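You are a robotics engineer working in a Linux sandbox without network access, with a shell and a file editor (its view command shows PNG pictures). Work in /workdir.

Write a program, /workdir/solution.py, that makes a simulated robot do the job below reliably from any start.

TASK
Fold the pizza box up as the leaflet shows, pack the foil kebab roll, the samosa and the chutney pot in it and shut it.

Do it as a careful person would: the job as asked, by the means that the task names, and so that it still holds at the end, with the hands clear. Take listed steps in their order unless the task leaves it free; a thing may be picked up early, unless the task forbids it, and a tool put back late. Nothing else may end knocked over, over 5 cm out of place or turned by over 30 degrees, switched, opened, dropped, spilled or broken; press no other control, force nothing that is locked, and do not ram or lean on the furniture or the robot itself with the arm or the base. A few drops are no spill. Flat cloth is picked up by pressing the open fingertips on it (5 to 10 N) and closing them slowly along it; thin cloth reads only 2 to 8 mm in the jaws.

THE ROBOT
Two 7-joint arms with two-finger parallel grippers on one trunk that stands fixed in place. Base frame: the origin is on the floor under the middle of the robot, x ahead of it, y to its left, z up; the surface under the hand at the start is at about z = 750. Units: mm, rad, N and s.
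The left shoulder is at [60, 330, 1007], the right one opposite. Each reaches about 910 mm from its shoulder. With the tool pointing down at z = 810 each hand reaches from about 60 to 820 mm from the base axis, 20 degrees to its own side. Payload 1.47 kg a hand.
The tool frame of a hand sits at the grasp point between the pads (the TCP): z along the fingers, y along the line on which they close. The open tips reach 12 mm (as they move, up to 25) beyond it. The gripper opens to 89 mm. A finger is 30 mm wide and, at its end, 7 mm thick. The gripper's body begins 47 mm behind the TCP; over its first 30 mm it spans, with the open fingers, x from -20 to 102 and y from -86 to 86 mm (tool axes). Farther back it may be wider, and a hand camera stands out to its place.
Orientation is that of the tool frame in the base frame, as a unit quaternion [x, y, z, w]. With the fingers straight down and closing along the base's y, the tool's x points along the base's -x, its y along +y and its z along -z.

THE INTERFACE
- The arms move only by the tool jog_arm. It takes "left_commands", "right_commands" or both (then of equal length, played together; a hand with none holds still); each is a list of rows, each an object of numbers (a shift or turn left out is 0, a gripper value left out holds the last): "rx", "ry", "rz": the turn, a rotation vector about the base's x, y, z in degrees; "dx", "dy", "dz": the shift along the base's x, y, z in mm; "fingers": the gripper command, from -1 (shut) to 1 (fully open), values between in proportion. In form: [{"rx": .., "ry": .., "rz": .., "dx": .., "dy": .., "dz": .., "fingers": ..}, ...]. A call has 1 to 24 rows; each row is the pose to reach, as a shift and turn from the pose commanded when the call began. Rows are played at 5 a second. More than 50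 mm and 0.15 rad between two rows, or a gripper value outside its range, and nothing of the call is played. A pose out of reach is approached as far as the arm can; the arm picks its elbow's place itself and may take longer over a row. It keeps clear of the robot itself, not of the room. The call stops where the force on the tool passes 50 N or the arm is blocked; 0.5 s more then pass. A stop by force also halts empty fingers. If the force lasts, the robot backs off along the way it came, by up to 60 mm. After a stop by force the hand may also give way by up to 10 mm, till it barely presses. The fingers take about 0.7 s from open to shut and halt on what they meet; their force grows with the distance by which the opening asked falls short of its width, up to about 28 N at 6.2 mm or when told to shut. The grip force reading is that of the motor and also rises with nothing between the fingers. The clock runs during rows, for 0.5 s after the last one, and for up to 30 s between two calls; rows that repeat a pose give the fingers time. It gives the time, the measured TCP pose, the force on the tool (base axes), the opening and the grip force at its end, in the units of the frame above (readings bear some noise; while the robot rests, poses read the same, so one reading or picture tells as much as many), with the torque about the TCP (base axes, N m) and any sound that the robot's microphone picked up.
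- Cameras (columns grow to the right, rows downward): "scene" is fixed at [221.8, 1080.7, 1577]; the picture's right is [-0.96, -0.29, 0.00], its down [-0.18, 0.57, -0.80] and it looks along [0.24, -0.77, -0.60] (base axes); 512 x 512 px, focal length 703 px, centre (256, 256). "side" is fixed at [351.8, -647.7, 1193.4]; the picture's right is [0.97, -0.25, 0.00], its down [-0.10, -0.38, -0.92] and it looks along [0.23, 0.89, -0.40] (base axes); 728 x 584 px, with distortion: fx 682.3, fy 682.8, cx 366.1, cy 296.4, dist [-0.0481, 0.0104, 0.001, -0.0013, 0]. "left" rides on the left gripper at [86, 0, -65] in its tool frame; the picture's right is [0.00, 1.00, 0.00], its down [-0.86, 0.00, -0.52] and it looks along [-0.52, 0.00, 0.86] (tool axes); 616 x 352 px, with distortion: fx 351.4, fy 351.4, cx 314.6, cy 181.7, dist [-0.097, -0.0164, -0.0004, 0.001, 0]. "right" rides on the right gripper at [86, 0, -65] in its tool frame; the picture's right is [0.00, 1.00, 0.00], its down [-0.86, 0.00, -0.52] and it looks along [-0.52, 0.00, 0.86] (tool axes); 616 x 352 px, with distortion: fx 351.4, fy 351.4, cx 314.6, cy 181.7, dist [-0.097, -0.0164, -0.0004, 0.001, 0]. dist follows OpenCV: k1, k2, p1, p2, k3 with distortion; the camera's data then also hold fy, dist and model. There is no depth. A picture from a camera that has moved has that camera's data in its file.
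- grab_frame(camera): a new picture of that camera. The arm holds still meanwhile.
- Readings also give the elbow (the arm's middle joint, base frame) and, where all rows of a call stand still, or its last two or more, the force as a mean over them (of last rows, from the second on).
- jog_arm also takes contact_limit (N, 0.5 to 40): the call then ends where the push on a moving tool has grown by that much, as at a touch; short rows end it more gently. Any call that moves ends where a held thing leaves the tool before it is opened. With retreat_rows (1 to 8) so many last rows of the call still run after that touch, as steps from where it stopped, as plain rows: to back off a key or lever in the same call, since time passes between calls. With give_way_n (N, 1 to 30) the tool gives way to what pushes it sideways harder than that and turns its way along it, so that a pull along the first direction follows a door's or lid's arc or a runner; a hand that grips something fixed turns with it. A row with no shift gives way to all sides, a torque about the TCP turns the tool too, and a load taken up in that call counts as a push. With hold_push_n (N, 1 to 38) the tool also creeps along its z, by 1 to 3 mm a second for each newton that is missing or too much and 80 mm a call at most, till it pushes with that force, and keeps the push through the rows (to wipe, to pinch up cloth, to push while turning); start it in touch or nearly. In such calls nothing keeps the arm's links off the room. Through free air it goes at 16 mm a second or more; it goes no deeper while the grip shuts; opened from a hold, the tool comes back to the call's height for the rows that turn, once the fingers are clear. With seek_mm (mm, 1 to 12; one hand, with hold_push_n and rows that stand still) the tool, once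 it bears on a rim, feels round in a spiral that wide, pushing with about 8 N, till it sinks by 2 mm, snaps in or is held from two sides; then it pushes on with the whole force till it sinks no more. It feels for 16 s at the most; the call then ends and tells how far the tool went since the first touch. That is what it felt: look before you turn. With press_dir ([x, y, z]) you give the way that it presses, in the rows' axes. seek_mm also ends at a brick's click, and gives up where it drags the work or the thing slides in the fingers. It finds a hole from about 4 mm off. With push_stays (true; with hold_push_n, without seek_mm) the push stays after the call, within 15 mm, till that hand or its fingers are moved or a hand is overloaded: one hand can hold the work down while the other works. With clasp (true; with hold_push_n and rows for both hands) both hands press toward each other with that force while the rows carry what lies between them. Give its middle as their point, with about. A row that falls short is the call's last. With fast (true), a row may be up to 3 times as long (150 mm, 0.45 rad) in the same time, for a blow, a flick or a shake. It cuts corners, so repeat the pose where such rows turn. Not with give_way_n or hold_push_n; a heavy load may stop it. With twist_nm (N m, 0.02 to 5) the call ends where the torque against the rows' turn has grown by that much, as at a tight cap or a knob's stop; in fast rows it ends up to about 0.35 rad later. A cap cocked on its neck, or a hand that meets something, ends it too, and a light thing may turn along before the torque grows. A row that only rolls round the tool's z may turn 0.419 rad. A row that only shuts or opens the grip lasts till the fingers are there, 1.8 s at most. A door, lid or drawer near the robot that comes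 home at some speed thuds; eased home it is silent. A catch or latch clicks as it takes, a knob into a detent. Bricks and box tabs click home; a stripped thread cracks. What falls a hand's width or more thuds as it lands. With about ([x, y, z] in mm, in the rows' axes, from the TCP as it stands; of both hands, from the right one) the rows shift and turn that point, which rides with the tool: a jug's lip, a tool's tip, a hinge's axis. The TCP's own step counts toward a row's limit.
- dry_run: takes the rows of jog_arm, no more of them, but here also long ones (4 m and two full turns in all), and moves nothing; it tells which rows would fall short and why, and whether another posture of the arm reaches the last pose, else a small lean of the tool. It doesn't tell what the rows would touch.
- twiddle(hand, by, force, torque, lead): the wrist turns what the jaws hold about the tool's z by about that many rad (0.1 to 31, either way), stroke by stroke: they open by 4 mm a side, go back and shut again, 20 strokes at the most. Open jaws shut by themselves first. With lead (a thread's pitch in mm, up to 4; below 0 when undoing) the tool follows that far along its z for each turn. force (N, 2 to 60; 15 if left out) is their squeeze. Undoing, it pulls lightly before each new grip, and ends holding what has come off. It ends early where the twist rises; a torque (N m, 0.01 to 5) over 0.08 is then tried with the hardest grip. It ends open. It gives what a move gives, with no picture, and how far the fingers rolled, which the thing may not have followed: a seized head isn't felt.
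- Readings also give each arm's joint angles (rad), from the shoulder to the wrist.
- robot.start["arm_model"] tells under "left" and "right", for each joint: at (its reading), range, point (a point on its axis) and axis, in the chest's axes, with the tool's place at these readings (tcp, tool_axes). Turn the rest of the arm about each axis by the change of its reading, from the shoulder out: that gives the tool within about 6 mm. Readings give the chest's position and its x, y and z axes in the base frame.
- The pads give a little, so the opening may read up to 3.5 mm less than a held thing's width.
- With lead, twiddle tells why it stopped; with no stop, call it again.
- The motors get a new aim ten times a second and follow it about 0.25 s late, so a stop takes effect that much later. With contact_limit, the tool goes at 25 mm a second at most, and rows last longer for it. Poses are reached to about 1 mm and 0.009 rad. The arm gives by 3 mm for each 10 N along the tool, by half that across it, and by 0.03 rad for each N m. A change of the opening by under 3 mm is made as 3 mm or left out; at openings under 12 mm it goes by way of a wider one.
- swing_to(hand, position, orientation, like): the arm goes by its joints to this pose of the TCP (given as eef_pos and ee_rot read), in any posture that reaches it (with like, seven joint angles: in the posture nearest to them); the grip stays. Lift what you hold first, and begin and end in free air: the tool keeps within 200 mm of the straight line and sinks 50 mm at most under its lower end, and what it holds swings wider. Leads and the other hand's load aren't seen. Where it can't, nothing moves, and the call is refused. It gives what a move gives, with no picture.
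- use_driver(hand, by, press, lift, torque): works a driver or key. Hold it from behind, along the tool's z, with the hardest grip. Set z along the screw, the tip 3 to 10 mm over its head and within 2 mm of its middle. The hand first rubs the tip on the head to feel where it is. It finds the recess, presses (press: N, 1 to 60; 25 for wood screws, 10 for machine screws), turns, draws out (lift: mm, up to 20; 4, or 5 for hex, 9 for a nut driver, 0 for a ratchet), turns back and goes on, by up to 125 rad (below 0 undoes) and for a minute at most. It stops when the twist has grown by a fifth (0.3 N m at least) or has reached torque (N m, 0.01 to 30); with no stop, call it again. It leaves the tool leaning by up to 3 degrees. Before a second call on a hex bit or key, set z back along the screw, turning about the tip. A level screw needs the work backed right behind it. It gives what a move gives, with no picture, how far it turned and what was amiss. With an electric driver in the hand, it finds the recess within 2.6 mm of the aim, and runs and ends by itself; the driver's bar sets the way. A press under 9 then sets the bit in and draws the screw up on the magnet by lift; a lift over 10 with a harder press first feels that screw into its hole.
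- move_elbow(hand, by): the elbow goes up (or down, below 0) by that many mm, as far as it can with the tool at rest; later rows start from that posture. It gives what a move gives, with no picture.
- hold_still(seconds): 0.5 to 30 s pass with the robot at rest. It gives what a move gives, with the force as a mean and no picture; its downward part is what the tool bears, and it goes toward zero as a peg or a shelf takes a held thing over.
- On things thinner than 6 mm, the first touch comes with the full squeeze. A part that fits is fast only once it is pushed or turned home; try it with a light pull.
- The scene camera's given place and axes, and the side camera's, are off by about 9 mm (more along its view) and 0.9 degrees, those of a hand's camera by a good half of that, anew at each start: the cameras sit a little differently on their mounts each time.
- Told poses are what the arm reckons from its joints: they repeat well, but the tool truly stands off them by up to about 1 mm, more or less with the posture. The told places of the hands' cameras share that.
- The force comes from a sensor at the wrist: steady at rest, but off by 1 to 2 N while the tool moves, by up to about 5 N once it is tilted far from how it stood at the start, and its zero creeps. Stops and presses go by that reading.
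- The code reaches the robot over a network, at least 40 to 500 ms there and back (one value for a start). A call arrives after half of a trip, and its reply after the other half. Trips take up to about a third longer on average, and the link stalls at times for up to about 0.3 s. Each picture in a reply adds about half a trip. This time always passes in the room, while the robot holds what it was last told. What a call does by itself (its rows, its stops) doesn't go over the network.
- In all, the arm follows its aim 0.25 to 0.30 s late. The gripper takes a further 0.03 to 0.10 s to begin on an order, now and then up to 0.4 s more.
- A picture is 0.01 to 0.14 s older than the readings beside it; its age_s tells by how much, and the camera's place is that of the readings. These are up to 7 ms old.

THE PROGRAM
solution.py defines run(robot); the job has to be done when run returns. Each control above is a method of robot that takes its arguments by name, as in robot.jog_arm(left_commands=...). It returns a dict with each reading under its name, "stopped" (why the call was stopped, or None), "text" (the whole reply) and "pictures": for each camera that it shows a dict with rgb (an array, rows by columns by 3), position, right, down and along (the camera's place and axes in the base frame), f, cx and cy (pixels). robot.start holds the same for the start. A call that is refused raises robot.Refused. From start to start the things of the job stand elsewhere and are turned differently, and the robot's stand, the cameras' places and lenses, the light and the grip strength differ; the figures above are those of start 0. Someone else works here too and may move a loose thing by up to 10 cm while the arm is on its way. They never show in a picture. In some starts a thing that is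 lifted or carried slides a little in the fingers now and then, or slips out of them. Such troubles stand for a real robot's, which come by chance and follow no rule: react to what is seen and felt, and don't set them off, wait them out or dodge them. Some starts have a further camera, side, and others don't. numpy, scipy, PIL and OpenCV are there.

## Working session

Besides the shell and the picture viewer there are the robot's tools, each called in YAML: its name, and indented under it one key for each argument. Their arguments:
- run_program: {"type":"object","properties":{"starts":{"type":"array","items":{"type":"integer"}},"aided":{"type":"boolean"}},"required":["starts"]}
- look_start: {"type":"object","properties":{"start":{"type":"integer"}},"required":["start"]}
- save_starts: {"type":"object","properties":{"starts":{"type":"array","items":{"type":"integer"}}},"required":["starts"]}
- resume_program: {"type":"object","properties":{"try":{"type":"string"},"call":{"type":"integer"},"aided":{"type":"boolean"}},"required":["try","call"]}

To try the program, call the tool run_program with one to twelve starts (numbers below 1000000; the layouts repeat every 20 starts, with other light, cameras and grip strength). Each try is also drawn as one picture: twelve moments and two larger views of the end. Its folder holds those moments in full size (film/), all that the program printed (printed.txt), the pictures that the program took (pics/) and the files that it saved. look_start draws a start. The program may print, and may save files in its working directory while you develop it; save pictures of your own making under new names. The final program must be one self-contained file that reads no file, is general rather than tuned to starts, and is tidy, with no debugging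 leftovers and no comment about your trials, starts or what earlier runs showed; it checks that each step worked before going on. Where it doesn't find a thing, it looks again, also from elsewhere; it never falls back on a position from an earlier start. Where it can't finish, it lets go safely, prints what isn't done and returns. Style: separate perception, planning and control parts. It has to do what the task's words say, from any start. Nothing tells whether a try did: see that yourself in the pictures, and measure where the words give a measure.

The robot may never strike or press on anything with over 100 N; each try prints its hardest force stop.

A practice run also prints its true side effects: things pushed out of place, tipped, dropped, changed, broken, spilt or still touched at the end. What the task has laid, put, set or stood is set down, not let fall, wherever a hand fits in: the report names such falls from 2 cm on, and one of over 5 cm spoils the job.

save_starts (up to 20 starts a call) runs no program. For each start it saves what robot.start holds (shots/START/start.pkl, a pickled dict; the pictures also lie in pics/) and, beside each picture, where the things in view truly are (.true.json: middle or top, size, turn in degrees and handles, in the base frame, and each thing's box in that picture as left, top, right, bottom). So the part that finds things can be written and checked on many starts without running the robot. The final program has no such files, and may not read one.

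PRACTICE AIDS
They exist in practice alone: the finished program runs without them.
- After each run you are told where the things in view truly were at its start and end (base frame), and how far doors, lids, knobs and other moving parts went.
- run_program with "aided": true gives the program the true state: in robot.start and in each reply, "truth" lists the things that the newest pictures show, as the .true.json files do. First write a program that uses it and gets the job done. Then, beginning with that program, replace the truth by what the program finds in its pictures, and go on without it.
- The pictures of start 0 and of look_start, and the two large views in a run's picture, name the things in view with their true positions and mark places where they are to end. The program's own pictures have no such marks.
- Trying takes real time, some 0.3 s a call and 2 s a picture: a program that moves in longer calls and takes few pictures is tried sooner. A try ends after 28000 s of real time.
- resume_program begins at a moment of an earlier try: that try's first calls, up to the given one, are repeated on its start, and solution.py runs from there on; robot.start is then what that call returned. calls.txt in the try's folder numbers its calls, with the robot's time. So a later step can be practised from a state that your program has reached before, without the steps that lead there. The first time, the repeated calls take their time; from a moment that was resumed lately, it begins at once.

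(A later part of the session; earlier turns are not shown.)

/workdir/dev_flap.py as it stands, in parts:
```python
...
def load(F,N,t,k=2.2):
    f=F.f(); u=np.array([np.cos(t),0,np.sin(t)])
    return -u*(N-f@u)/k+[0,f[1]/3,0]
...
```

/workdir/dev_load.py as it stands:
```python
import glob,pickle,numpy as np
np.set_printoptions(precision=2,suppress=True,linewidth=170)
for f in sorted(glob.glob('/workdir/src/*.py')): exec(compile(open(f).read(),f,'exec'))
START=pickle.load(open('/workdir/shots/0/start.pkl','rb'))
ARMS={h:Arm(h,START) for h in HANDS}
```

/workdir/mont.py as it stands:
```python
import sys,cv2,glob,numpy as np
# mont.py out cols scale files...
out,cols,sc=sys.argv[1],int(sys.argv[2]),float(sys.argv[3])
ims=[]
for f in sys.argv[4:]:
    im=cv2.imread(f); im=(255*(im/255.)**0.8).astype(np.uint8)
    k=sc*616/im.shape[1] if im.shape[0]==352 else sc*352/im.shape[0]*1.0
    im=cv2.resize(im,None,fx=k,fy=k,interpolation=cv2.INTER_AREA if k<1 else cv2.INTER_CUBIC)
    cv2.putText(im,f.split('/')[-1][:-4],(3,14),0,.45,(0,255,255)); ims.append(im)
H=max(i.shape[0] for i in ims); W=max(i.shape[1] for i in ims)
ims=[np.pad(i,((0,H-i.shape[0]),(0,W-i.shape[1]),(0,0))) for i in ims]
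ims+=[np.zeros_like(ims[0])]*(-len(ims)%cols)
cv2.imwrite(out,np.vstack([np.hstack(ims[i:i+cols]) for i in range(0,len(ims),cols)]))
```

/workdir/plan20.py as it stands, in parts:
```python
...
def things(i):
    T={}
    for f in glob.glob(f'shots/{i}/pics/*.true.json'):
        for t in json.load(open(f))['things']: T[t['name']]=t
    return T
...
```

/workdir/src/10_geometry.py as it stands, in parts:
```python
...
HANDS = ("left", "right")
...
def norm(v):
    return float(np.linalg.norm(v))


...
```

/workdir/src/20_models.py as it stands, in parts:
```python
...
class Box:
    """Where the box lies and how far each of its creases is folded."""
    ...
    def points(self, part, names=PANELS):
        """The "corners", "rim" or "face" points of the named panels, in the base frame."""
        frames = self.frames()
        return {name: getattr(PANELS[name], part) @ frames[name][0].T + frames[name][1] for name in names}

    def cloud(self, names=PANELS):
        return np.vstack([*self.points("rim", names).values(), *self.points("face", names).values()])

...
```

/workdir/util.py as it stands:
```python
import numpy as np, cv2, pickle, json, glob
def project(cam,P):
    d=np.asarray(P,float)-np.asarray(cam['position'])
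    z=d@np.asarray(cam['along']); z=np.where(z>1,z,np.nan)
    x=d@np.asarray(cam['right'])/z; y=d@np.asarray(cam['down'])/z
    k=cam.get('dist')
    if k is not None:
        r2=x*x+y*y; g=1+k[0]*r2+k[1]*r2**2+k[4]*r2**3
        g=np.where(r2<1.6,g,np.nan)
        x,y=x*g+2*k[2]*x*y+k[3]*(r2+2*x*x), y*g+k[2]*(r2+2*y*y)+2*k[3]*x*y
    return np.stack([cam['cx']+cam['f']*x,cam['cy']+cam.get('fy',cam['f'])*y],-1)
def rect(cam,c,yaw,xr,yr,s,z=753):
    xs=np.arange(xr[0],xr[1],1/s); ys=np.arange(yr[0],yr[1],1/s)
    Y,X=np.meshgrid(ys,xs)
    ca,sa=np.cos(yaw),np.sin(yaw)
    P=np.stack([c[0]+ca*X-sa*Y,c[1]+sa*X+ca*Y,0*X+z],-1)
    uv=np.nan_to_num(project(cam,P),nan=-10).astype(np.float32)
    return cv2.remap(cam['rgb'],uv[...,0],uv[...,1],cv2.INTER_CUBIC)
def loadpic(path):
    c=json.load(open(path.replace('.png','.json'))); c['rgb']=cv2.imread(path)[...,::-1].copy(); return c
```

run_program:
  starts: [1,5,7,9,11,14,18,2]
  aided: true

```text
start 1: the program ran to its end; ended at 28 s after 13 calls; force stops 0; side effects: none; picture: runs/052_start1/film.png
truly, at the start (base frame, mm): pizza box middle [376.0, 47.0, 751.0], turned 10.0 degrees; foil kebab roll middle [610.0, -5.0, 764.0], turned -96.0 degrees; pizza box inside top [376.0, 48.0, 753.0], turned 10.0 degrees; samosa middle [550.0, 303.0, 764.0], turned 11.0 degrees; chutney pot middle [626.0, -111.0, 764.0], turned -73.0 degrees; pizza box right lid wing middle [438.0, 307.0, 751.0], turned to 0.0 degrees (shut 90.0, open 0.0); pizza box right back ear middle [470.0, 189.0, 751.0], turned to 0.0 degrees (shut 90.0, open 0.0); pizza box wall top middle [403.0, -104.0, 751.0], turned to -0.0 degrees (shut 90.0, open 0.0); pizza box front wall middle [398.0, -74.0, 751.0], turned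 to -0.0 degrees (shut 90.0, open 0.0); pizza box inner wall middle [409.0, -133.0, 751.0], turned to -0.0 degrees (shut 90.0, open 0.0); pizza box lid middle [332.0, 284.0, 751.0], turned to 0.0 degrees (shut 90.0, open 0.0); pizza box right front ear middle [514.0, -53.0, 751.0], turned to -0.0 degrees (shut 90.0, open 0.0); tumbler middle [580.0, 445.0, 796.0], turned -90.0 degrees; pizza box back wall middle [354.0, 168.0, 751.0], turned to 0.0 degrees (shut 90.0, open 0.0); pizza box right side middle [492.0, 68.0, 751.0], turned to 0.0 degrees (shut 90.0, open 0.0); peach saucer middle [495.0, -245.0, 761.0], turned -90.0 degrees
truly, at the end (base frame, mm): pizza box middle [376.0, 47.0, 751.0], turned 10.0 degrees; foil kebab roll middle [610.0, -5.0, 764.0], turned -96.0 degrees; pizza box inside top [376.0, 48.0, 753.0], turned 10.0 degrees; samosa middle [550.0, 303.0, 764.0], turned 11.0 degrees; chutney pot middle [626.0, -111.0, 764.0], turned -73.0 degrees; jug lid middle [532.0, -452.0, 970.0], turned 28.0 degrees; toothpick holder middle [329.0, -211.0, 764.0], turned -46.0 degrees; holder cap middle [304.0, -234.0, 764.0], turned -49.0 degrees; water jug middle [510.0, -464.0, 859.0], turned 28.0 degrees; curry plate middle [346.0, -367.0, 764.0], turned -50.0 degrees; pizza box right lid wing middle [438.0, 307.0, 751.0], turned to 0.0 degrees (shut 90.0, open 0.0); peach saucer middle [495.0, -245.0, 761.0], turned -90.0 degrees; tumbler middle [580.0, 445.0, 796.0], turned -90.0 degrees; pizza box lid flap middle [312.0, 396.0, 751.0], turned to 0.0 degrees (shut 90.0, open 0.0); pizza box lid middle [332.0, 284.0, 751.0], turned to 0.0 degrees (shut 90.0, open 0.0); pizza box inner wall middle [409.0, -133.0, 751.0], turned to -0.0 degrees (shut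 90.0, open 0.0)
truly, parts that move: pizza box right lid wing turns from 90 (shut) to 0 (open) degrees: 0 at the start, 0 to 0 on the way, 0 at the end; pizza box right back ear turns from 90 (shut) to 0 (open) degrees: 0 at the start, 0 to 0 on the way, 0 at the end; pizza box wall top turns from 90 (shut) to 0 (open) degrees: -0 at the start, -0 to -0 on the way, -0 at the end; pizza box front wall turns from 90 (shut) to 0 (open) degrees: -0 at the start, -0 to -0 on the way, -0 at the end; pizza box inner wall turns from 90 (shut) to 0 (open) degrees: -0 at the start, -0 to -0 on the way, -0 at the end; pizza box lid turns from 90 (shut) to 0 (open) degrees: 0 at the start, 0 to 0 on the way, 0 at the end; pizza box right front ear turns from 90 (shut) to 0 (open) degrees: -0 at the start, -0 to -0 on the way, -0 at the end; pizza box back wall turns from 90 (shut) to 0 (open) degrees: 0 at the start, 0 to 0 on the way, 0 at the end

start 5: the program ran to its end; ended at 28 s after 13 calls; force stops 0; side effects: none; picture: runs/052_start5/film.png
truly, at the start (base frame, mm): pizza box middle [582.0, 154.0, 751.0], turned 32.0 degrees; foil kebab roll middle [801.0, 7.0, 764.0], turned -83.0 degrees; pizza box inside top [581.0, 155.0, 753.0], turned 32.0 degrees; samosa middle [788.0, 146.0, 764.0], turned 152.0 degrees; chutney pot middle [665.0, -122.0, 764.0], turned -65.0 degrees; jug lid middle [682.0, -452.0, 970.0], turned 28.0 degrees; peach saucer middle [645.0, -245.0, 761.0], turned -90.0 degrees; toothpick holder middle [479.0, -211.0, 764.0], turned -46.0 degrees; holder cap middle [454.0, -234.0, 764.0], turned -49.0 degrees; water jug middle [660.0, -464.0, 859.0], turned 28.0 degrees; curry plate middle [496.0, -367.0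, 764.0], turned -50.0 degrees; pizza box left back ear middle [416.0, 194.0, 751.0], turned to 0.0 degrees (shut 90.0, open 0.0); pizza box left lid wing middle [359.0, 303.0, 751.0], turned to 0.0 degrees (shut 90.0, open 0.0); pizza box back wall middle [516.0, 258.0, 751.0], turned to 0.0 degrees (shut 90.0, open 0.0); pizza box left side middle [482.0, 91.0, 751.0], turned to 0.0 degrees (shut 90.0, open 0.0); pizza box lid middle [452.0, 358.0, 751.0], turned to 0.0 degrees (shut 90.0, open 0.0)
truly, at the end (base frame, mm): pizza box middle [582.0, 154.0, 751.0], turned 32.0 degrees; foil kebab roll middle [801.0, 7.0, 764.0], turned -83.0 degrees; pizza box inside top [581.0, 155.0, 753.0], turned 32.0 degrees; samosa middle [788.0, 146.0, 764.0], turned 152.0 degrees; chutney pot middle [665.0, -122.0, 764.0], turned -65.0 degrees; holder cap middle [454.0, -234.0, 764.0], turned -49.0 degrees; pizza box lid middle [452.0, 358.0, 751.0], turned to 0.0 degrees (shut 90.0, open 0.0); toothpick holder middle [479.0, -211.0, 764.0], turned -46.0 degrees; pizza box lid flap middle [392.0, 454.0, 751.0], turned to 0.0 degrees (shut 90.0, open 0.0); pizza box left lid wing middle [359.0, 303.0, 751.0], turned to 0.0 degrees (shut 90.0, open 0.0); pizza box right lid wing middle [542.0, 418.0, 751.0], turned to 0.0 degrees (shut 90.0, open 0.0); curry plate middle [496.0, -367.0, 764.0], turned -50.0 degrees; pizza box back wall middle [516.0, 258.0, 751.0], turned to 0.0 degrees (shut 90.0, open 0.0); jug lid middle [682.0, -452.0, 970.0], turned 28.0 degrees; pizza box left back ear middle [416.0, 194.0, 751.0], turned to 0.0 degrees (shut 90.0, open 0.0); pizza box right back ear middle [616.0, 321.0, 751.0], turned to 0.0 degrees (shut 90.0, open 0.0)
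truly, parts that move: pizza box left back ear turns from 90 (shut) to 0 (open) degrees: 0 at the start, 0 to 0 on the way, 0 at the end; pizza box left lid wing turns from 90 (shut) to 0 (open) degrees: 0 at the start, 0 to 0 on the way, 0 at the end; pizza box back wall turns from 90 (shut) to 0 (open) degrees: 0 at the start, 0 to 0 on the way, 0 at the end; pizza box left side turns from 90 (shut) to 0 (open) degrees: 0 at the start, 0 to 0 on the way, 0 at the end; pizza box lid turns from 90 (shut) to 0 (open) degrees: 0 at the start, 0 to 0 on the way, 0 at the end; pizza box left front ear turns from 90 (shut) to 0 (open) degrees: -0 at the start, -0 to -0 on the way, -0 at the end; pizza box inner wall turns from 90 (shut) to 0 (open) degrees: -0 at the start, -0 to -0 on the way, -0 at the end; pizza box lid flap turns from 90 (shut) to 0 (open) degrees: 0 at the start, 0 to 0 on the way, 0 at the end

start 7: the program ran to its end; ended at 25 s after 13 calls; force stops 0; side effects: none; picture: runs/052_start7/film.png
truly, at the start (base frame, mm): pizza box middle [552.0, -64.0, 751.0], turned 18.0 degrees; foil kebab roll middle [738.0, -29.0, 764.0], turned -84.0 degrees; pizza box inside top [551.0, -62.0, 753.0], turned 18.0 degrees; samosa middle [740.0, 75.0, 764.0], turned 151.0 degrees; chutney pot middle [747.0, -170.0, 764.0], turned -68.0 degrees; pizza box lid middle [478.0, 166.0, 751.0], turned to 0.0 degrees (shut 90.0, open 0.0); pizza box back wall middle [514.0, 53.0, 751.0], turned to 0.0 degrees (shut 90.0, open 0.0); pizza box left lid wing middle [374.0, 136.0, 751.0], turned to 0.0 degrees (shut 90.0, open 0.0); pizza box left back ear middle [402.0, 17.0, 751.0], turned to 0.0 degrees (shut 90.0, open 0.0); toothpick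 holder middle [429.0, -311.0, 764.0], turned -46.0 degrees; holder cap middle [404.0, -334.0, 764.0], turned -49.0 degrees; pizza box left front ear middle [476.0, -217.0, 751.0], turned to -0.0 degrees (shut 90.0, open 0.0); pizza box right lid wing middle [580.0, 202.0, 751.0], turned to 0.0 degrees (shut 90.0, open 0.0); pizza box lid flap middle [444.0, 274.0, 751.0], turned to 0.0 degrees (shut 90.0, open 0.0); pizza box right back ear middle [627.0, 89.0, 751.0], turned to 0.0 degrees (shut 90.0, open 0.0); pizza box left side middle [439.0, -100.0, 751.0], turned to 0.0 degrees (shut 90.0, open 0.0)
truly, at the end (base frame, mm): pizza box middle [552.0, -64.0, 751.0], turned 18.0 degrees; foil kebab roll middle [738.0, -29.0, 764.0], turned -84.0 degrees; pizza box inside top [551.0, -62.0, 753.0], turned 18.0 degrees; samosa middle [740.0, 75.0, 764.0], turned 151.0 degrees; chutney pot middle [747.0, -170.0, 764.0], turned -68.0 degrees; toothpick holder middle [429.0, -311.0, 764.0], turned -46.0 degrees; holder cap middle [404.0, -334.0, 764.0], turned -49.0 degrees; pizza box lid flap middle [444.0, 274.0, 751.0], turned to 0.0 degrees (shut 90.0, open 0.0); pizza box left front ear middle [476.0, -217.0, 751.0], turned to -0.0 degrees (shut 90.0, open 0.0); pizza box left side middle [439.0, -100.0, 751.0], turned to 0.0 degrees (shut 90.0, open 0.0); curry plate middle [446.0, -467.0, 764.0], turned -50.0 degrees; jug lid middle [632.0, -552.0, 970.0], turned 28.0 degrees; peach saucer middle [595.0, -345.0, 761.0], turned -90.0 degrees; pizza box lid middle [478.0, 166.0, 751.0], turned to 0.0 degrees (shut 90.0, open 0.0); tumbler middle [680.0, 345.0, 796.0], turned -90.0 degrees; pizza box wall top middle [598.0, -210.0, 751.0], turned to -0.0 degrees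 (shut 90.0, open 0.0)
truly, parts that move: pizza box lid turns from 90 (shut) to 0 (open) degrees: 0 at the start, 0 to 0 on the way, 0 at the end; pizza box back wall turns from 90 (shut) to 0 (open) degrees: 0 at the start, 0 to 0 on the way, 0 at the end; pizza box left lid wing turns from 90 (shut) to 0 (open) degrees: 0 at the start, 0 to 0 on the way, 0 at the end; pizza box left back ear turns from 90 (shut) to 0 (open) degrees: 0 at the start, 0 to 0 on the way, 0 at the end; pizza box left front ear turns from 90 (shut) to 0 (open) degrees: -0 at the start, -0 to -0 on the way, -0 at the end; pizza box right lid wing turns from 90 (shut) to 0 (open) degrees: 0 at the start, 0 to 0 on the way, 0 at the end; pizza box lid flap turns from 90 (shut) to 0 (open) degrees: 0 at the start, 0 to 0 on the way, 0 at the end; pizza box right back ear turns from 90 (shut) to 0 (open) degrees: 0 at the start, 0 to 0 on the way, 0 at the end

start 9: the program ran to its end; ended at 30 s after 13 calls; force stops 0; side effects: none; picture: runs/052_start9/film.png
truly, at the start (base frame, mm): pizza box middle [553.0, 40.0, 751.0], turned 32.0 degrees; foil kebab roll middle [770.0, 19.0, 764.0], turned -73.0 degrees; pizza box inside top [552.0, 41.0, 753.0], turned 32.0 degrees; samosa middle [772.0, 133.0, 764.0], turned 25.0 degrees; chutney pot middle [761.0, -175.0, 764.0], turned -90.0 degrees; toothpick holder middle [479.0, -311.0, 764.0], turned -46.0 degrees; holder cap middle [454.0, -334.0, 764.0], turned -49.0 degrees; pizza box left front ear middle [516.0, -126.0, 751.0], turned to -0.0 degrees (shut 90.0, open 0.0); pizza box back wall middle [488.0, 145.0, 751.0], turned to 0.0 degrees (shut 90.0, open 0.0); pizza box lid middle [426.0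, 245.0, 751.0], turned to 0.0 degrees (shut 90.0, open 0.0); pizza box left lid wing middle [332.0, 192.0, 751.0], turned to 0.0 degrees (shut 90.0, open 0.0); pizza box left back ear middle [388.0, 82.0, 751.0], turned to 0.0 degrees (shut 90.0, open 0.0); pizza box right lid wing middle [516.0, 305.0, 751.0], turned to 0.0 degrees (shut 90.0, open 0.0); pizza box right back ear middle [589.0, 206.0, 751.0], turned to 0.0 degrees (shut 90.0, open 0.0); pizza box left side middle [452.0, -22.0, 751.0], turned to 0.0 degrees (shut 90.0, open 0.0); pizza box lid flap middle [367.0, 342.0, 751.0], turned to 0.0 degrees (shut 90.0, open 0.0)
truly, at the end (base frame, mm): pizza box middle [553.0, 40.0, 751.0], turned 32.0 degrees; foil kebab roll middle [770.0, 19.0, 764.0], turned -73.0 degrees; pizza box inside top [552.0, 41.0, 753.0], turned 32.0 degrees; samosa middle [772.0, 133.0, 764.0], turned 25.0 degrees; chutney pot middle [761.0, -175.0, 764.0], turned -90.0 degrees; holder cap middle [454.0, -334.0, 764.0], turned -49.0 degrees; toothpick holder middle [479.0, -311.0, 764.0], turned -46.0 degrees; pizza box lid flap middle [367.0, 342.0, 751.0], turned to 0.0 degrees (shut 90.0, open 0.0); pizza box right lid wing middle [516.0, 305.0, 751.0], turned to 0.0 degrees (shut 90.0, open 0.0); pizza box lid middle [426.0, 245.0, 751.0], turned to 0.0 degrees (shut 90.0, open 0.0); pizza box left front ear middle [516.0, -126.0, 751.0], turned to -0.0 degrees (shut 90.0, open 0.0); pizza box left lid wing middle [332.0, 192.0, 751.0], turned to 0.0 degrees (shut 90.0, open 0.0); curry plate middle [496.0, -467.0, 764.0], turned -50.0 degrees; pizza box right back ear middle [589.0, 206.0, 751.0], turned to 0.0 degrees (shut 90.0, open 0.0); pizza box back wall middle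 [488.0, 145.0, 751.0], turned to 0.0 degrees (shut 90.0, open 0.0); pizza box left side middle [452.0, -22.0, 751.0], turned to 0.0 degrees (shut 90.0, open 0.0)
truly, parts that move: pizza box left front ear turns from 90 (shut) to 0 (open) degrees: -0 at the start, -0 to -0 on the way, -0 at the end; pizza box back wall turns from 90 (shut) to 0 (open) degrees: 0 at the start, 0 to 0 on the way, 0 at the end; pizza box lid turns from 90 (shut) to 0 (open) degrees: 0 at the start, 0 to 0 on the way, 0 at the end; pizza box left lid wing turns from 90 (shut) to 0 (open) degrees: 0 at the start, 0 to 0 on the way, 0 at the end; pizza box left back ear turns from 90 (shut) to 0 (open) degrees: 0 at the start, 0 to 0 on the way, 0 at the end; pizza box right lid wing turns from 90 (shut) to 0 (open) degrees: 0 at the start, 0 to 0 on the way, 0 at the end; pizza box right back ear turns from 90 (shut) to 0 (open) degrees: 0 at the start, 0 to 0 on the way, 0 at the end; pizza box left side turns from 90 (shut) to 0 (open) degrees: 0 at the start, 0 to 0 on the way, 0 at the end

start 11: the program ran to its end; ended at 29 s after 13 calls; force stops 0; side effects: none; picture: runs/052_start11/film.png
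truly, at the start (base frame, mm): pizza box middle [419.0, 198.0, 751.0], turned 11.0 degrees; foil kebab roll middle [636.0, 44.0, 764.0], turned 90.0 degrees; pizza box inside top [419.0, 200.0, 753.0], turned 11.0 degrees; samosa middle [635.0, 177.0, 764.0], turned -11.0 degrees; chutney pot middle [596.0, -63.0, 764.0], turned -40.0 degrees; toothpick holder middle [329.0, -161.0, 764.0], turned -46.0 degrees; holder cap middle [305.0, -184.0, 764.0], turned -49.0 degrees; pizza box inner wall middle [456.0, 19.0, 751.0], turned to -0.0 degrees (shut 90.0, open 0.0); pizza box wall top middle [450.0, 48.0, 751.0], turned to -0.0 degrees (shut 90.0, open 0.0); pizza box left front ear middle [328.0, 55.0, 751.0], turned to -0.0 degrees (shut 90.0, open 0.0); peach saucer middle [495.0, -195.0, 761.0], turned -90.0 degrees; pizza box front wall middle [444.0, 77.0, 751.0], turned to -0.0 degrees (shut 90.0, open 0.0); pizza box back wall middle [395.0, 319.0, 751.0], turned to 0.0 degrees (shut 90.0, open 0.0); pizza box left back ear middle [280.0, 295.0, 751.0], turned to 0.0 degrees (shut 90.0, open 0.0); pizza box left side middle [304.0, 175.0, 751.0], turned to 0.0 degrees (shut 90.0, open 0.0); pizza box right back ear middle [511.0, 342.0, 751.0], turned to 0.0 degrees (shut 90.0, open 0.0)
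truly, at the end (base frame, mm): pizza box middle [419.0, 198.0, 751.0], turned 11.0 degrees; foil kebab roll middle [636.0, 44.0, 764.0], turned 90.0 degrees; pizza box inside top [419.0, 200.0, 753.0], turned 11.0 degrees; samosa middle [635.0, 177.0, 764.0], turned -11.0 degrees; chutney pot middle [596.0, -63.0, 764.0], turned -40.0 degrees; jug lid middle [532.0, -402.0, 970.0], turned 28.0 degrees; water jug middle [510.0, -414.0, 859.0], turned 28.0 degrees; curry plate middle [346.0, -317.0, 764.0], turned -50.0 degrees; pizza box back wall middle [395.0, 319.0, 751.0], turned to 0.0 degrees (shut 90.0, open 0.0); holder cap middle [305.0, -184.0, 764.0], turned -49.0 degrees; pizza box lid middle [372.0, 435.0, 751.0], turned to 0.0 degrees (shut 90.0, open 0.0); toothpick holder middle [329.0, -161.0, 764.0], turned -46.0 degrees; pizza box right lid wing middle [477.0, 459.0, 751.0], turned to 0.0 degrees (shut 90.0, open 0.0); pizza box right back ear middle [511.0, 342.0, 751.0], turned to 0.0 degrees (shut 90.0, open 0.0); peach saucer middle [495.0, -195.0, 761.0], turned -90.0 degrees; tumbler middle [580.0, 495.0, 796.0], turned -90.0 degrees
truly, parts that move: pizza box inner wall turns from 90 (shut) to 0 (open) degrees: -0 at the start, -0 to -0 on the way, -0 at the end; pizza box wall top turns from 90 (shut) to 0 (open) degrees: -0 at the start, -0 to -0 on the way, -0 at the end; pizza box left front ear turns from 90 (shut) to 0 (open) degrees: -0 at the start, -0 to -0 on the way, -0 at the end; pizza box front wall turns from 90 (shut) to 0 (open) degrees: -0 at the start, -0 to -0 on the way, -0 at the end; pizza box back wall turns from 90 (shut) to 0 (open) degrees: 0 at the start, 0 to 0 on the way, 0 at the end; pizza box left back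 ear turns from 90 (shut) to 0 (open) degrees: 0 at the start, 0 to 0 on the way, 0 at the end; pizza box left side turns from 90 (shut) to 0 (open) degrees: 0 at the start, 0 to 0 on the way, 0 at the end; pizza box right back ear turns from 90 (shut) to 0 (open) degrees: 0 at the start, 0 to 0 on the way, 0 at the end

start 14: the program ran to its end; ended at 29 s after 13 calls; force stops 0; side effects: none; picture: runs/052_start14/film.png
truly, at the start (base frame, mm): pizza box middle [439.0, -134.0, 751.0], turned 19.0 degrees; foil kebab roll middle [678.0, -57.0, 764.0], turned -90.0 degrees; pizza box inside top [438.0, -133.0, 753.0], turned 19.0 degrees; samosa middle [635.0, 132.0, 764.0], turned 44.0 degrees; chutney pot middle [671.0, -293.0, 764.0], turned 99.0 degrees; pizza box right back ear middle [511.0, 20.0, 751.0], turned to 0.0 degrees (shut 90.0, open 0.0); pizza box right lid wing middle [461.0, 132.0, 751.0], turned to 0.0 degrees (shut 90.0, open 0.0); pizza box back wall middle [399.0, -18.0, 751.0], turned to -0.0 degrees (shut 90.0, open 0.0); pizza box lid middle [360.0, 94.0, 751.0], turned to 0.0 degrees (shut 90.0, open 0.0); pizza box right side middle [551.0, -96.0, 751.0], turned to -0.0 degrees (shut 90.0, open 0.0); pizza box lid flap middle [323.0, 201.0, 751.0], turned to 0.0 degrees (shut 90.0, open 0.0); pizza box left lid wing middle [257.0, 62.0, 751.0], turned to 0.0 degrees (shut 90.0, open 0.0); pizza box left back ear middle [287.0, -57.0, 751.0], turned to 0.0 degrees (shut 90.0, open 0.0); pizza box left front ear middle [367.0, -288.0, 751.0], turned to -0.0 degrees (shut 90.0, open 0.0); toothpick holder middle [379.0, -361.0, 764.0], turned -46.0 degrees; pizza box front wall middle [479.0, -251.0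, 751.0], turned to -0.0 degrees (shut 90.0, open 0.0)
truly, at the end (base frame, mm): pizza box middle [439.0, -134.0, 751.0], turned 19.0 degrees; foil kebab roll middle [678.0, -57.0, 764.0], turned -90.0 degrees; pizza box inside top [438.0, -133.0, 753.0], turned 19.0 degrees; samosa middle [635.0, 132.0, 764.0], turned 44.0 degrees; chutney pot middle [671.0, -293.0, 764.0], turned 99.0 degrees; toothpick holder middle [379.0, -361.0, 764.0], turned -46.0 degrees; pizza box left front ear middle [367.0, -288.0, 751.0], turned to -0.0 degrees (shut 90.0, open 0.0); holder cap middle [354.0, -384.0, 764.0], turned -49.0 degrees; pizza box front wall middle [479.0, -251.0, 751.0], turned to -0.0 degrees (shut 90.0, open 0.0); pizza box wall top middle [489.0, -279.0, 751.0], turned to -0.0 degrees (shut 90.0, open 0.0); pizza box left side middle [327.0, -173.0, 751.0], turned to 0.0 degrees (shut 90.0, open 0.0); pizza box inner wall middle [498.0, -307.0, 751.0], turned to -0.0 degrees (shut 90.0, open 0.0); teaspoon middle [595.0, 430.0, 757.0], turned -84.0 degrees; tumbler middle [630.0, 295.0, 796.0], turned -90.0 degrees; peach saucer middle [545.0, -395.0, 761.0], turned -90.0 degrees; pizza box lid flap middle [323.0, 201.0, 751.0], turned to 0.0 degrees (shut 90.0, open 0.0)
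truly, parts that move: pizza box right back ear turns from 90 (shut) to 0 (open) degrees: 0 at the start, 0 to 0 on the way, 0 at the end; pizza box right lid wing turns from 90 (shut) to 0 (open) degrees: 0 at the start, 0 to 0 on the way, 0 at the end; pizza box back wall turns from 90 (shut) to 0 (open) degrees: -0 at the start, -0 to -0 on the way, -0 at the end; pizza box lid turns from 90 (shut) to 0 (open) degrees: 0 at the start, 0 to 0 on the way, 0 at the end; pizza box right side turns from 90 (shut) to 0 (open) degrees: -0 at the start, -0 to -0 on the way, -0 at the end; pizza box lid flap turns from 90 (shut) to 0 (open) degrees: 0 at the start, 0 to 0 on the way, 0 at the end; pizza box left lid wing turns from 90 (shut) to 0 (open) degrees: 0 at the start, 0 to 0 on the way, 0 at the end; pizza box left back ear turns from 90 (shut) to 0 (open) degrees: 0 at the start, 0 to 0 on the way, 0 at the end

start 18: the program ran to its end; ended at 27 s after 13 calls; force stops 0; side effects: none; picture: runs/052_start18/film.png
truly, at the start (base frame, mm): pizza box middle [582.0, -84.0, 751.0], turned 23.0 degrees; foil kebab roll middle [781.0, -116.0, 764.0], turned 100.0 degrees; pizza box inside top [582.0, -82.0, 753.0], turned 23.0 degrees; samosa middle [757.0, 78.0, 764.0], turned -158.0 degrees; chutney pot middle [788.0, -232.0, 764.0], turned -94.0 degrees; pizza box left lid wing middle [389.0, 101.0, 751.0], turned to 0.0 degrees (shut 90.0, open 0.0); toothpick holder middle [479.0, -311.0, 764.0], turned -46.0 degrees; holder cap middle [454.0, -334.0, 764.0], turned -49.0 degrees; pizza box left side middle [473.0, -129.0, 751.0], turned to 0.0 degrees (shut 90.0, open 0.0); pizza box left front ear middle [521.0, -242.0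, 751.0], turned to -0.0 degrees (shut 90.0, open 0.0); pizza box lid middle [489.0, 139.0, 751.0], turned to 0.0 degrees (shut 90.0, open 0.0); pizza box lid flap middle [446.0, 244.0, 751.0], turned to 0.0 degrees (shut 90.0, open 0.0); pizza box left back ear middle [426.0, -16.0, 751.0], turned to 0.0 degrees (shut 90.0, open 0.0); pizza box back wall middle [535.0, 30.0, 751.0], turned to -0.0 degrees (shut 90.0, open 0.0); pizza box right lid wing middle [588.0, 184.0, 751.0], turned to 0.0 degrees (shut 90.0, open 0.0); pizza box front wall middle [630.0, -197.0, 751.0], turned to -0.0 degrees (shut 90.0, open 0.0)
truly, at the end (base frame, mm): pizza box middle [582.0, -84.0, 751.0], turned 23.0 degrees; foil kebab roll middle [781.0, -116.0, 764.0], turned 100.0 degrees; pizza box inside top [582.0, -82.0, 753.0], turned 23.0 degrees; samosa middle [757.0, 78.0, 764.0], turned -158.0 degrees; chutney pot middle [788.0, -232.0, 764.0], turned -94.0 degrees; holder cap middle [454.0, -334.0, 764.0], turned -49.0 degrees; toothpick holder middle [479.0, -311.0, 764.0], turned -46.0 degrees; pizza box lid flap middle [446.0, 244.0, 751.0], turned to 0.0 degrees (shut 90.0, open 0.0); pizza box left front ear middle [521.0, -242.0, 751.0], turned to -0.0 degrees (shut 90.0, open 0.0); pizza box left side middle [473.0, -129.0, 751.0], turned to 0.0 degrees (shut 90.0, open 0.0); curry plate middle [496.0, -467.0, 764.0], turned -50.0 degrees; pizza box lid middle [489.0, 139.0, 751.0], turned to 0.0 degrees (shut 90.0, open 0.0); pizza box right lid wing middle [588.0, 184.0, 751.0], turned to 0.0 degrees (shut 90.0, open 0.0); pizza box left back ear middle [426.0, -16.0, 751.0], turned to 0.0 degrees (shut 90.0, open 0.0); pizza box front wall middle [630.0, -197.0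, 751.0], turned to -0.0 degrees (shut 90.0, open 0.0); pizza box wall top middle [641.0, -225.0, 751.0], turned to -0.0 degrees (shut 90.0, open 0.0)
truly, parts that move: pizza box left lid wing turns from 90 (shut) to 0 (open) degrees: 0 at the start, 0 to 0 on the way, 0 at the end; pizza box left side turns from 90 (shut) to 0 (open) degrees: 0 at the start, 0 to 0 on the way, 0 at the end; pizza box left front ear turns from 90 (shut) to 0 (open) degrees: -0 at the start, -0 to -0 on the way, -0 at the end; pizza box lid turns from 90 (shut) to 0 (open) degrees: 0 at the start, 0 to 0 on the way, 0 at the end; pizza box lid flap turns from 90 (shut) to 0 (open) degrees: 0 at the start, 0 to 0 on the way, 0 at the end; pizza box left back ear turns from 90 (shut) to 0 (open) degrees: 0 at the start, 0 to 0 on the way, 0 at the end; pizza box back wall turns from 90 (shut) to 0 (open) degrees: -0 at the start, -0 to -0 on the way, -0 at the end; pizza box right lid wing turns from 90 (shut) to 0 (open) degrees: 0 at the start, 0 to 0 on the way, 0 at the end

start 2: the program ran to its end; ended at 30 s after 13 calls; force stops 0; side effects: none; picture: runs/052_start2/film.png
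truly, at the start (base frame, mm): pizza box middle [496.0, -21.0, 751.0], turned 1.0 degrees; foil kebab roll middle [710.0, -33.0, 764.0], turned -93.0 degrees; pizza box inside top [496.0, -19.0, 753.0], turned 1.0 degrees; samosa middle [684.0, 210.0, 764.0], turned 135.0 degrees; chutney pot middle [730.0, -138.0, 764.0], turned -68.0 degrees; toothpick holder middle [429.0, -261.0, 764.0], turned -46.0 degrees; pizza box left front ear middle [381.0, -146.0, 751.0], turned to -0.0 degrees (shut 90.0, open 0.0); pizza box wall top middle [500.0, -174.0, 751.0], turned to -0.0 degrees (shut 90.0, open 0.0); holder cap middle [404.0, -284.0, 764.0], turned -49.0 degrees; pizza box inner wall middle [501.0, -204.0, 751.0], turned to -0.0 degrees (shut 90.0, open 0.0); pizza box front wall middle [499.0, -144.0, 751.0], turned to -0.0 degrees (shut 90.0, open 0.0); pizza box left lid wing middle [383.0, 221.0, 751.0], turned to 0.0 degrees (shut 90.0, open 0.0); pizza box lid middle [491.0, 220.0, 751.0], turned to 0.0 degrees (shut 90.0, open 0.0); pizza box left side middle [378.0, -24.0, 751.0], turned to 0.0 degrees (shut 90.0, open 0.0); pizza box left back ear middle [375.0, 99.0, 751.0], turned to 0.0 degrees (shut 90.0, open 0.0); pizza box back wall middle [493.0, 102.0, 751.0], turned to 0.0 degrees (shut 90.0, open 0.0)
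truly, at the end (base frame, mm): pizza box middle [496.0, -21.0, 751.0], turned 1.0 degrees; foil kebab roll middle [710.0, -33.0, 764.0], turned -93.0 degrees; pizza box inside top [496.0, -19.0, 753.0], turned 1.0 degrees; samosa middle [684.0, 210.0, 764.0], turned 135.0 degrees; chutney pot middle [730.0, -138.0, 764.0], turned -68.0 degrees; holder cap middle [404.0, -284.0, 764.0], turned -49.0 degrees; toothpick holder middle [429.0, -261.0, 764.0], turned -46.0 degrees; pizza box lid flap middle [488.0, 333.0, 751.0], turned to 0.0 degrees (shut 90.0, open 0.0); pizza box left front ear middle [381.0, -146.0, 751.0], turned to -0.0 degrees (shut 90.0, open 0.0); pizza box inner wall middle [501.0, -204.0, 751.0], turned to -0.0 degrees (shut 90.0, open 0.0); curry plate middle [446.0, -417.0, 764.0], turned -50.0 degrees; pizza box wall top middle [500.0, -174.0, 751.0], turned to -0.0 degrees (shut 90.0, open 0.0); pizza box left lid wing middle [383.0, 221.0, 751.0], turned to 0.0 degrees (shut 90.0, open 0.0); pizza box front wall middle [499.0, -144.0, 751.0], turned to -0.0 degrees (shut 90.0, open 0.0); pizza box lid middle [491.0, 220.0, 751.0], turned to 0.0 degrees (shut 90.0, open 0.0); peach saucer middle [595.0, -295.0, 761.0], turned -90.0 degrees
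truly, parts that move: pizza box left front ear turns from 90 (shut) to 0 (open) degrees: -0 at the start, -0 to -0 on the way, -0 at the end; pizza box wall top turns from 90 (shut) to 0 (open) degrees: -0 at the start, -0 to -0 on the way, -0 at the end; pizza box inner wall turns from 90 (shut) to 0 (open) degrees: -0 at the start, -0 to -0 on the way, -0 at the end; pizza box front wall turns from 90 (shut) to 0 (open) degrees: -0 at the start, -0 to -0 on the way, -0 at the end; pizza box left lid wing turns from 90 (shut) to 0 (open) degrees: 0 at the start, 0 to 0 on the way, 0 at the end; pizza box lid turns from 90 (shut) to 0 (open) degrees: 0 at the start, 0 to 0 on the way, 0 at the end; pizza box left side turns from 90 (shut) to 0 (open) degrees: 0 at the start, 0 to 0 on the way, 0 at the end; pizza box left back ear turns from 90 (shut) to 0 (open) degrees: 0 at the start, 0 to 0 on the way, 0 at the end
```

```bash
cd /workdir
ls runs/052_start1/pics; python3 mont.py v/b.png 3 0.8 $(ls runs/052_start1/pics/*[0-9]_left.png runs/052_start1/pics/*[0-9]_right.png | grep -v 000_)  $(ls runs/052_start9/pics/*_left.png runs/052_start9/pics/*_right.png| grep -v 000_)
```

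```text
000_left.json
000_left.png
000_right.json
000_right.png
000_scene.json
000_scene.png
000_side.json
000_side.png
006_left.json
006_left.png
007_right.json
007_right.png
011_left.json
011_left.png
012_right.json
012_right.png
015_left.json
015_left.png
016_right.json
016_right.png
```

View /workdir/v/b.png

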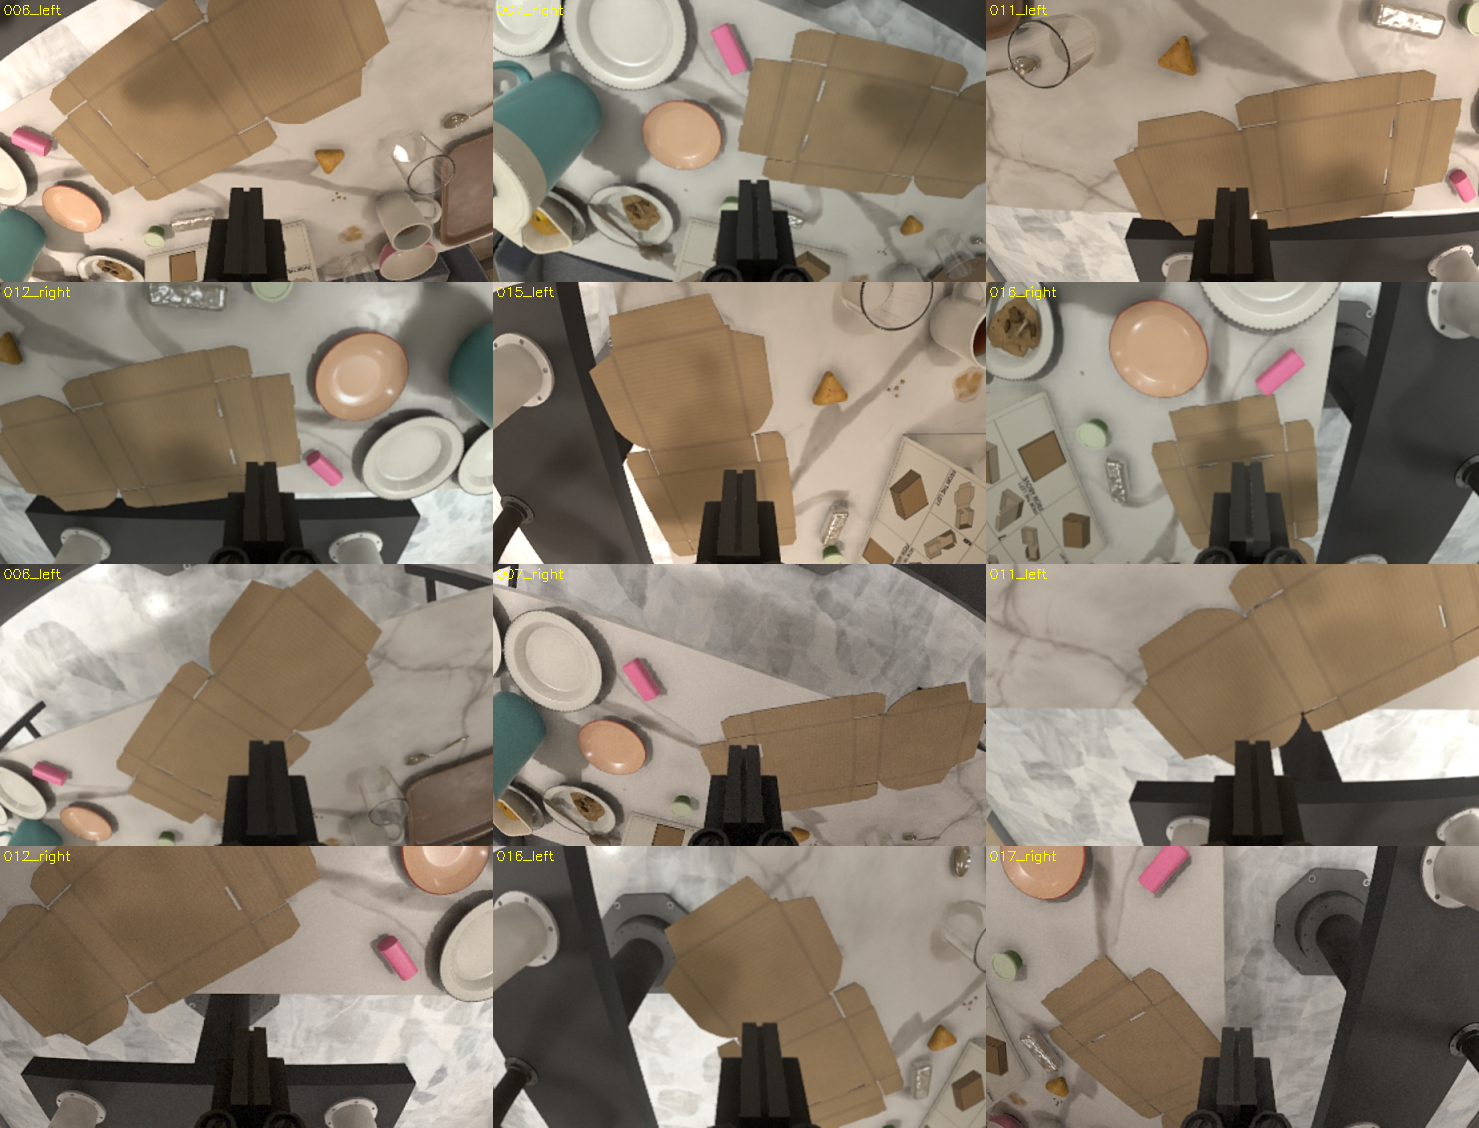

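```bash
cd /workdir && cat > t.py <<'E'
from dev_load import *
from plan20 import things
import util
for i in (1,5,7,9,11,14,18,2):
    L=pickle.load(open(f'runs/052_start{i}/log.pkl','rb')); T=things(i); t=T['pizza box']; b=Box(*t['centre'][:2],t['yaw'])
    ref=T.get('peach saucer'); sh=np.array(ref['centre'][:2])-[595,-195] if ref else np.array(T['toothpick holder']['centre'][:2])-[429,-161]
    card=np.vstack(list(b.points('face',['base','lid']).values()))
    g=np.array([(x+sh[0],y+sh[1],750) for x in range(370,780,15) for y in range(-100,600,15)]); c=b.cloud()
    g=g[np.linalg.norm(g[:,None,:2]-c[:,:2],axis=2).min(1)>25]
    for h in HANDS:
      row=[]
      for s in L:
        if s['hand']!=h: continue
        im=cv2.GaussianBlur(s['pic']['rgb'].astype(np.float32),(0,0),1.2); o=[]
        for P in (g,card):
            uv=util.project(s['pic'],P); ok=(uv[:,0]>0)&(uv[:,0]<615)&(uv[:,1]>0)&(uv[:,1]<351); uv=uv[ok].astype(int)
            v=im[uv[:,1],uv[:,0]]; v=v[v.max(1)>50]
            if len(v)<10: o.append(None); continue
            l=np.log(v); ch=np.c_[l[:,0]-l[:,2],2*l[:,1]-l[:,0]-l[:,2]]
            o.append((np.median(ch,0),np.median(v[:,1]),np.percentile(ch[:,0],[10,90])))
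        if o[0] is None or o[1] is None: continue
        row.append(f"T{o[0][0][0]:.2f},{o[0][0][1]:.2f},{o[0][1]:.0f} C+{(o[1][0]-o[0][0])[0]:.2f},{(o[1][0]-o[0][0])[1]:.2f},{o[1][1]/o[0][1]:.2f} s{np.ptp(o[1][2]):.2f}")
      print(i,h[0],' | '.join(row))
E
python3 t.py
```

```text
1 l T0.27,0.03,122 C+0.48,0.12,0.66 s0.05 | T0.26,0.03,157 C+0.46,0.11,0.62 s0.06 | T0.26,0.03,142 C+0.45,0.11,0.67 s0.05 | T0.26,0.02,161 C+0.47,0.12,0.57 s0.09
1 r T0.11,0.07,126 C+0.47,0.12,0.60 s0.05 | T0.13,0.08,126 C+0.43,0.11,0.65 s0.06 | T0.13,0.08,110 C+0.44,0.11,0.68 s0.05 | T0.11,0.07,141 C+0.44,0.11,0.51 s0.19
5 l T0.05,-0.00,105 C+0.43,0.11,0.66 s0.05 | T0.04,-0.01,115 C+0.44,0.11,0.66 s0.04 | T0.03,-0.01,118 C+0.46,0.12,0.54 s0.06 | T0.05,-0.01,108 C+0.43,0.11,0.69 s0.04
5 r T0.05,-0.01,104 C+0.48,0.12,0.51 s0.39 | T0.05,-0.02,116 C+0.43,0.11,0.64 s0.04 | T0.04,-0.02,136 C+0.45,0.12,0.52 s0.05 | T0.04,-0.02,127 C+0.44,0.11,0.59 s0.04
7 l T0.15,0.05,101 C+0.42,0.10,0.87 s0.05 | T0.14,0.05,104 C+0.43,0.10,0.81 s0.05 | T0.15,0.05,102 C+0.43,0.11,0.79 s0.06 | T0.15,0.05,117 C+0.42,0.10,0.78 s0.04
7 r T0.13,0.07,83 C+0.44,0.12,0.78 s0.04 | T0.13,0.08,76 C+0.45,0.12,0.71 s0.06 | T0.12,0.07,73 C+0.47,0.13,0.72 s0.05 | T0.13,0.07,84 C+0.44,0.11,0.78 s0.05
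9 l T0.18,0.03,132 C+0.43,0.11,0.73 s0.03 | T0.17,0.03,135 C+0.45,0.11,0.66 s0.04 | T0.17,0.02,149 C+0.45,0.11,0.65 s0.04 | T0.18,0.03,137 C+0.45,0.11,0.64 s0.08
9 r T0.19,0.00,142 C+0.44,0.11,0.62 s0.04 | T0.20,-0.00,122 C+0.44,0.11,0.66 s0.05 | T0.17,-0.00,152 C+0.49,0.12,0.46 s0.06 | T0.20,0.00,118 C+0.45,0.11,0.67 s0.05
11 l T0.19,-0.00,137 C+0.46,0.11,0.61 s0.05 | T0.19,-0.00,163 C+0.45,0.11,0.66 s0.04 | T0.19,0.00,164 C+0.44,0.10,0.67 s0.05 | T0.19,0.00,166 C+0.44,0.11,0.64 s0.07
11 r T0.10,0.04,144 C+0.45,0.11,0.58 s0.05 | T0.11,0.03,131 C+0.44,0.11,0.67 s0.04 | T0.11,0.04,147 C+0.43,0.10,0.59 s0.05 | T0.10,0.04,150 C+0.42,0.10,0.65 s0.08
14 l T0.22,0.06,137 C+0.43,0.10,0.82 s0.05 | T0.22,0.06,126 C+0.43,0.10,0.77 s0.07 | T0.23,0.06,125 C+0.42,0.10,0.80 s0.05 | T0.23,0.06,136 C+0.44,0.11,0.61 s0.07
14 r T0.15,0.06,99 C+0.45,0.12,0.68 s0.08 | T0.16,0.07,106 C+0.42,0.11,0.78 s0.08 | T0.17,0.07,100 C+0.42,0.11,0.80 s0.05 | T0.16,0.07,113 C+0.41,0.10,0.78 s0.06
18 l T0.16,0.06,94 C+0.43,0.11,0.76 s0.04 | T0.16,0.06,121 C+0.42,0.10,0.75 s0.05 | T0.16,0.06,112 C+0.42,0.10,0.80 s0.04 | T0.16,0.06,118 C+0.42,0.10,0.76 s0.04
18 r T0.16,0.05,114 C+0.41,0.10,0.78 s0.04 | T0.16,0.05,108 C+0.43,0.11,0.68 s0.06 | T0.16,0.05,117 C+0.42,0.10,0.75 s0.04 | T0.16,0.05,109 C+0.42,0.11,0.75 s0.04
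2 l T0.19,0.07,127 C+0.43,0.10,0.72 s0.05 | T0.18,0.07,126 C+0.44,0.10,0.72 s0.04 | T0.18,0.07,126 C+0.45,0.11,0.71 s0.05 | T0.19,0.07,124 C+0.44,0.11,0.67 s0.04
2 r T0.19,0.06,137 C+0.43,0.10,0.73 s0.06 | T0.21,0.06,140 C+0.41,0.10,0.72 s0.04 | T0.20,0.06,140 C+0.43,0.11,0.71 s0.05 | T0.19,0.06,137 C+0.44,0.11,0.69 s0.05
```

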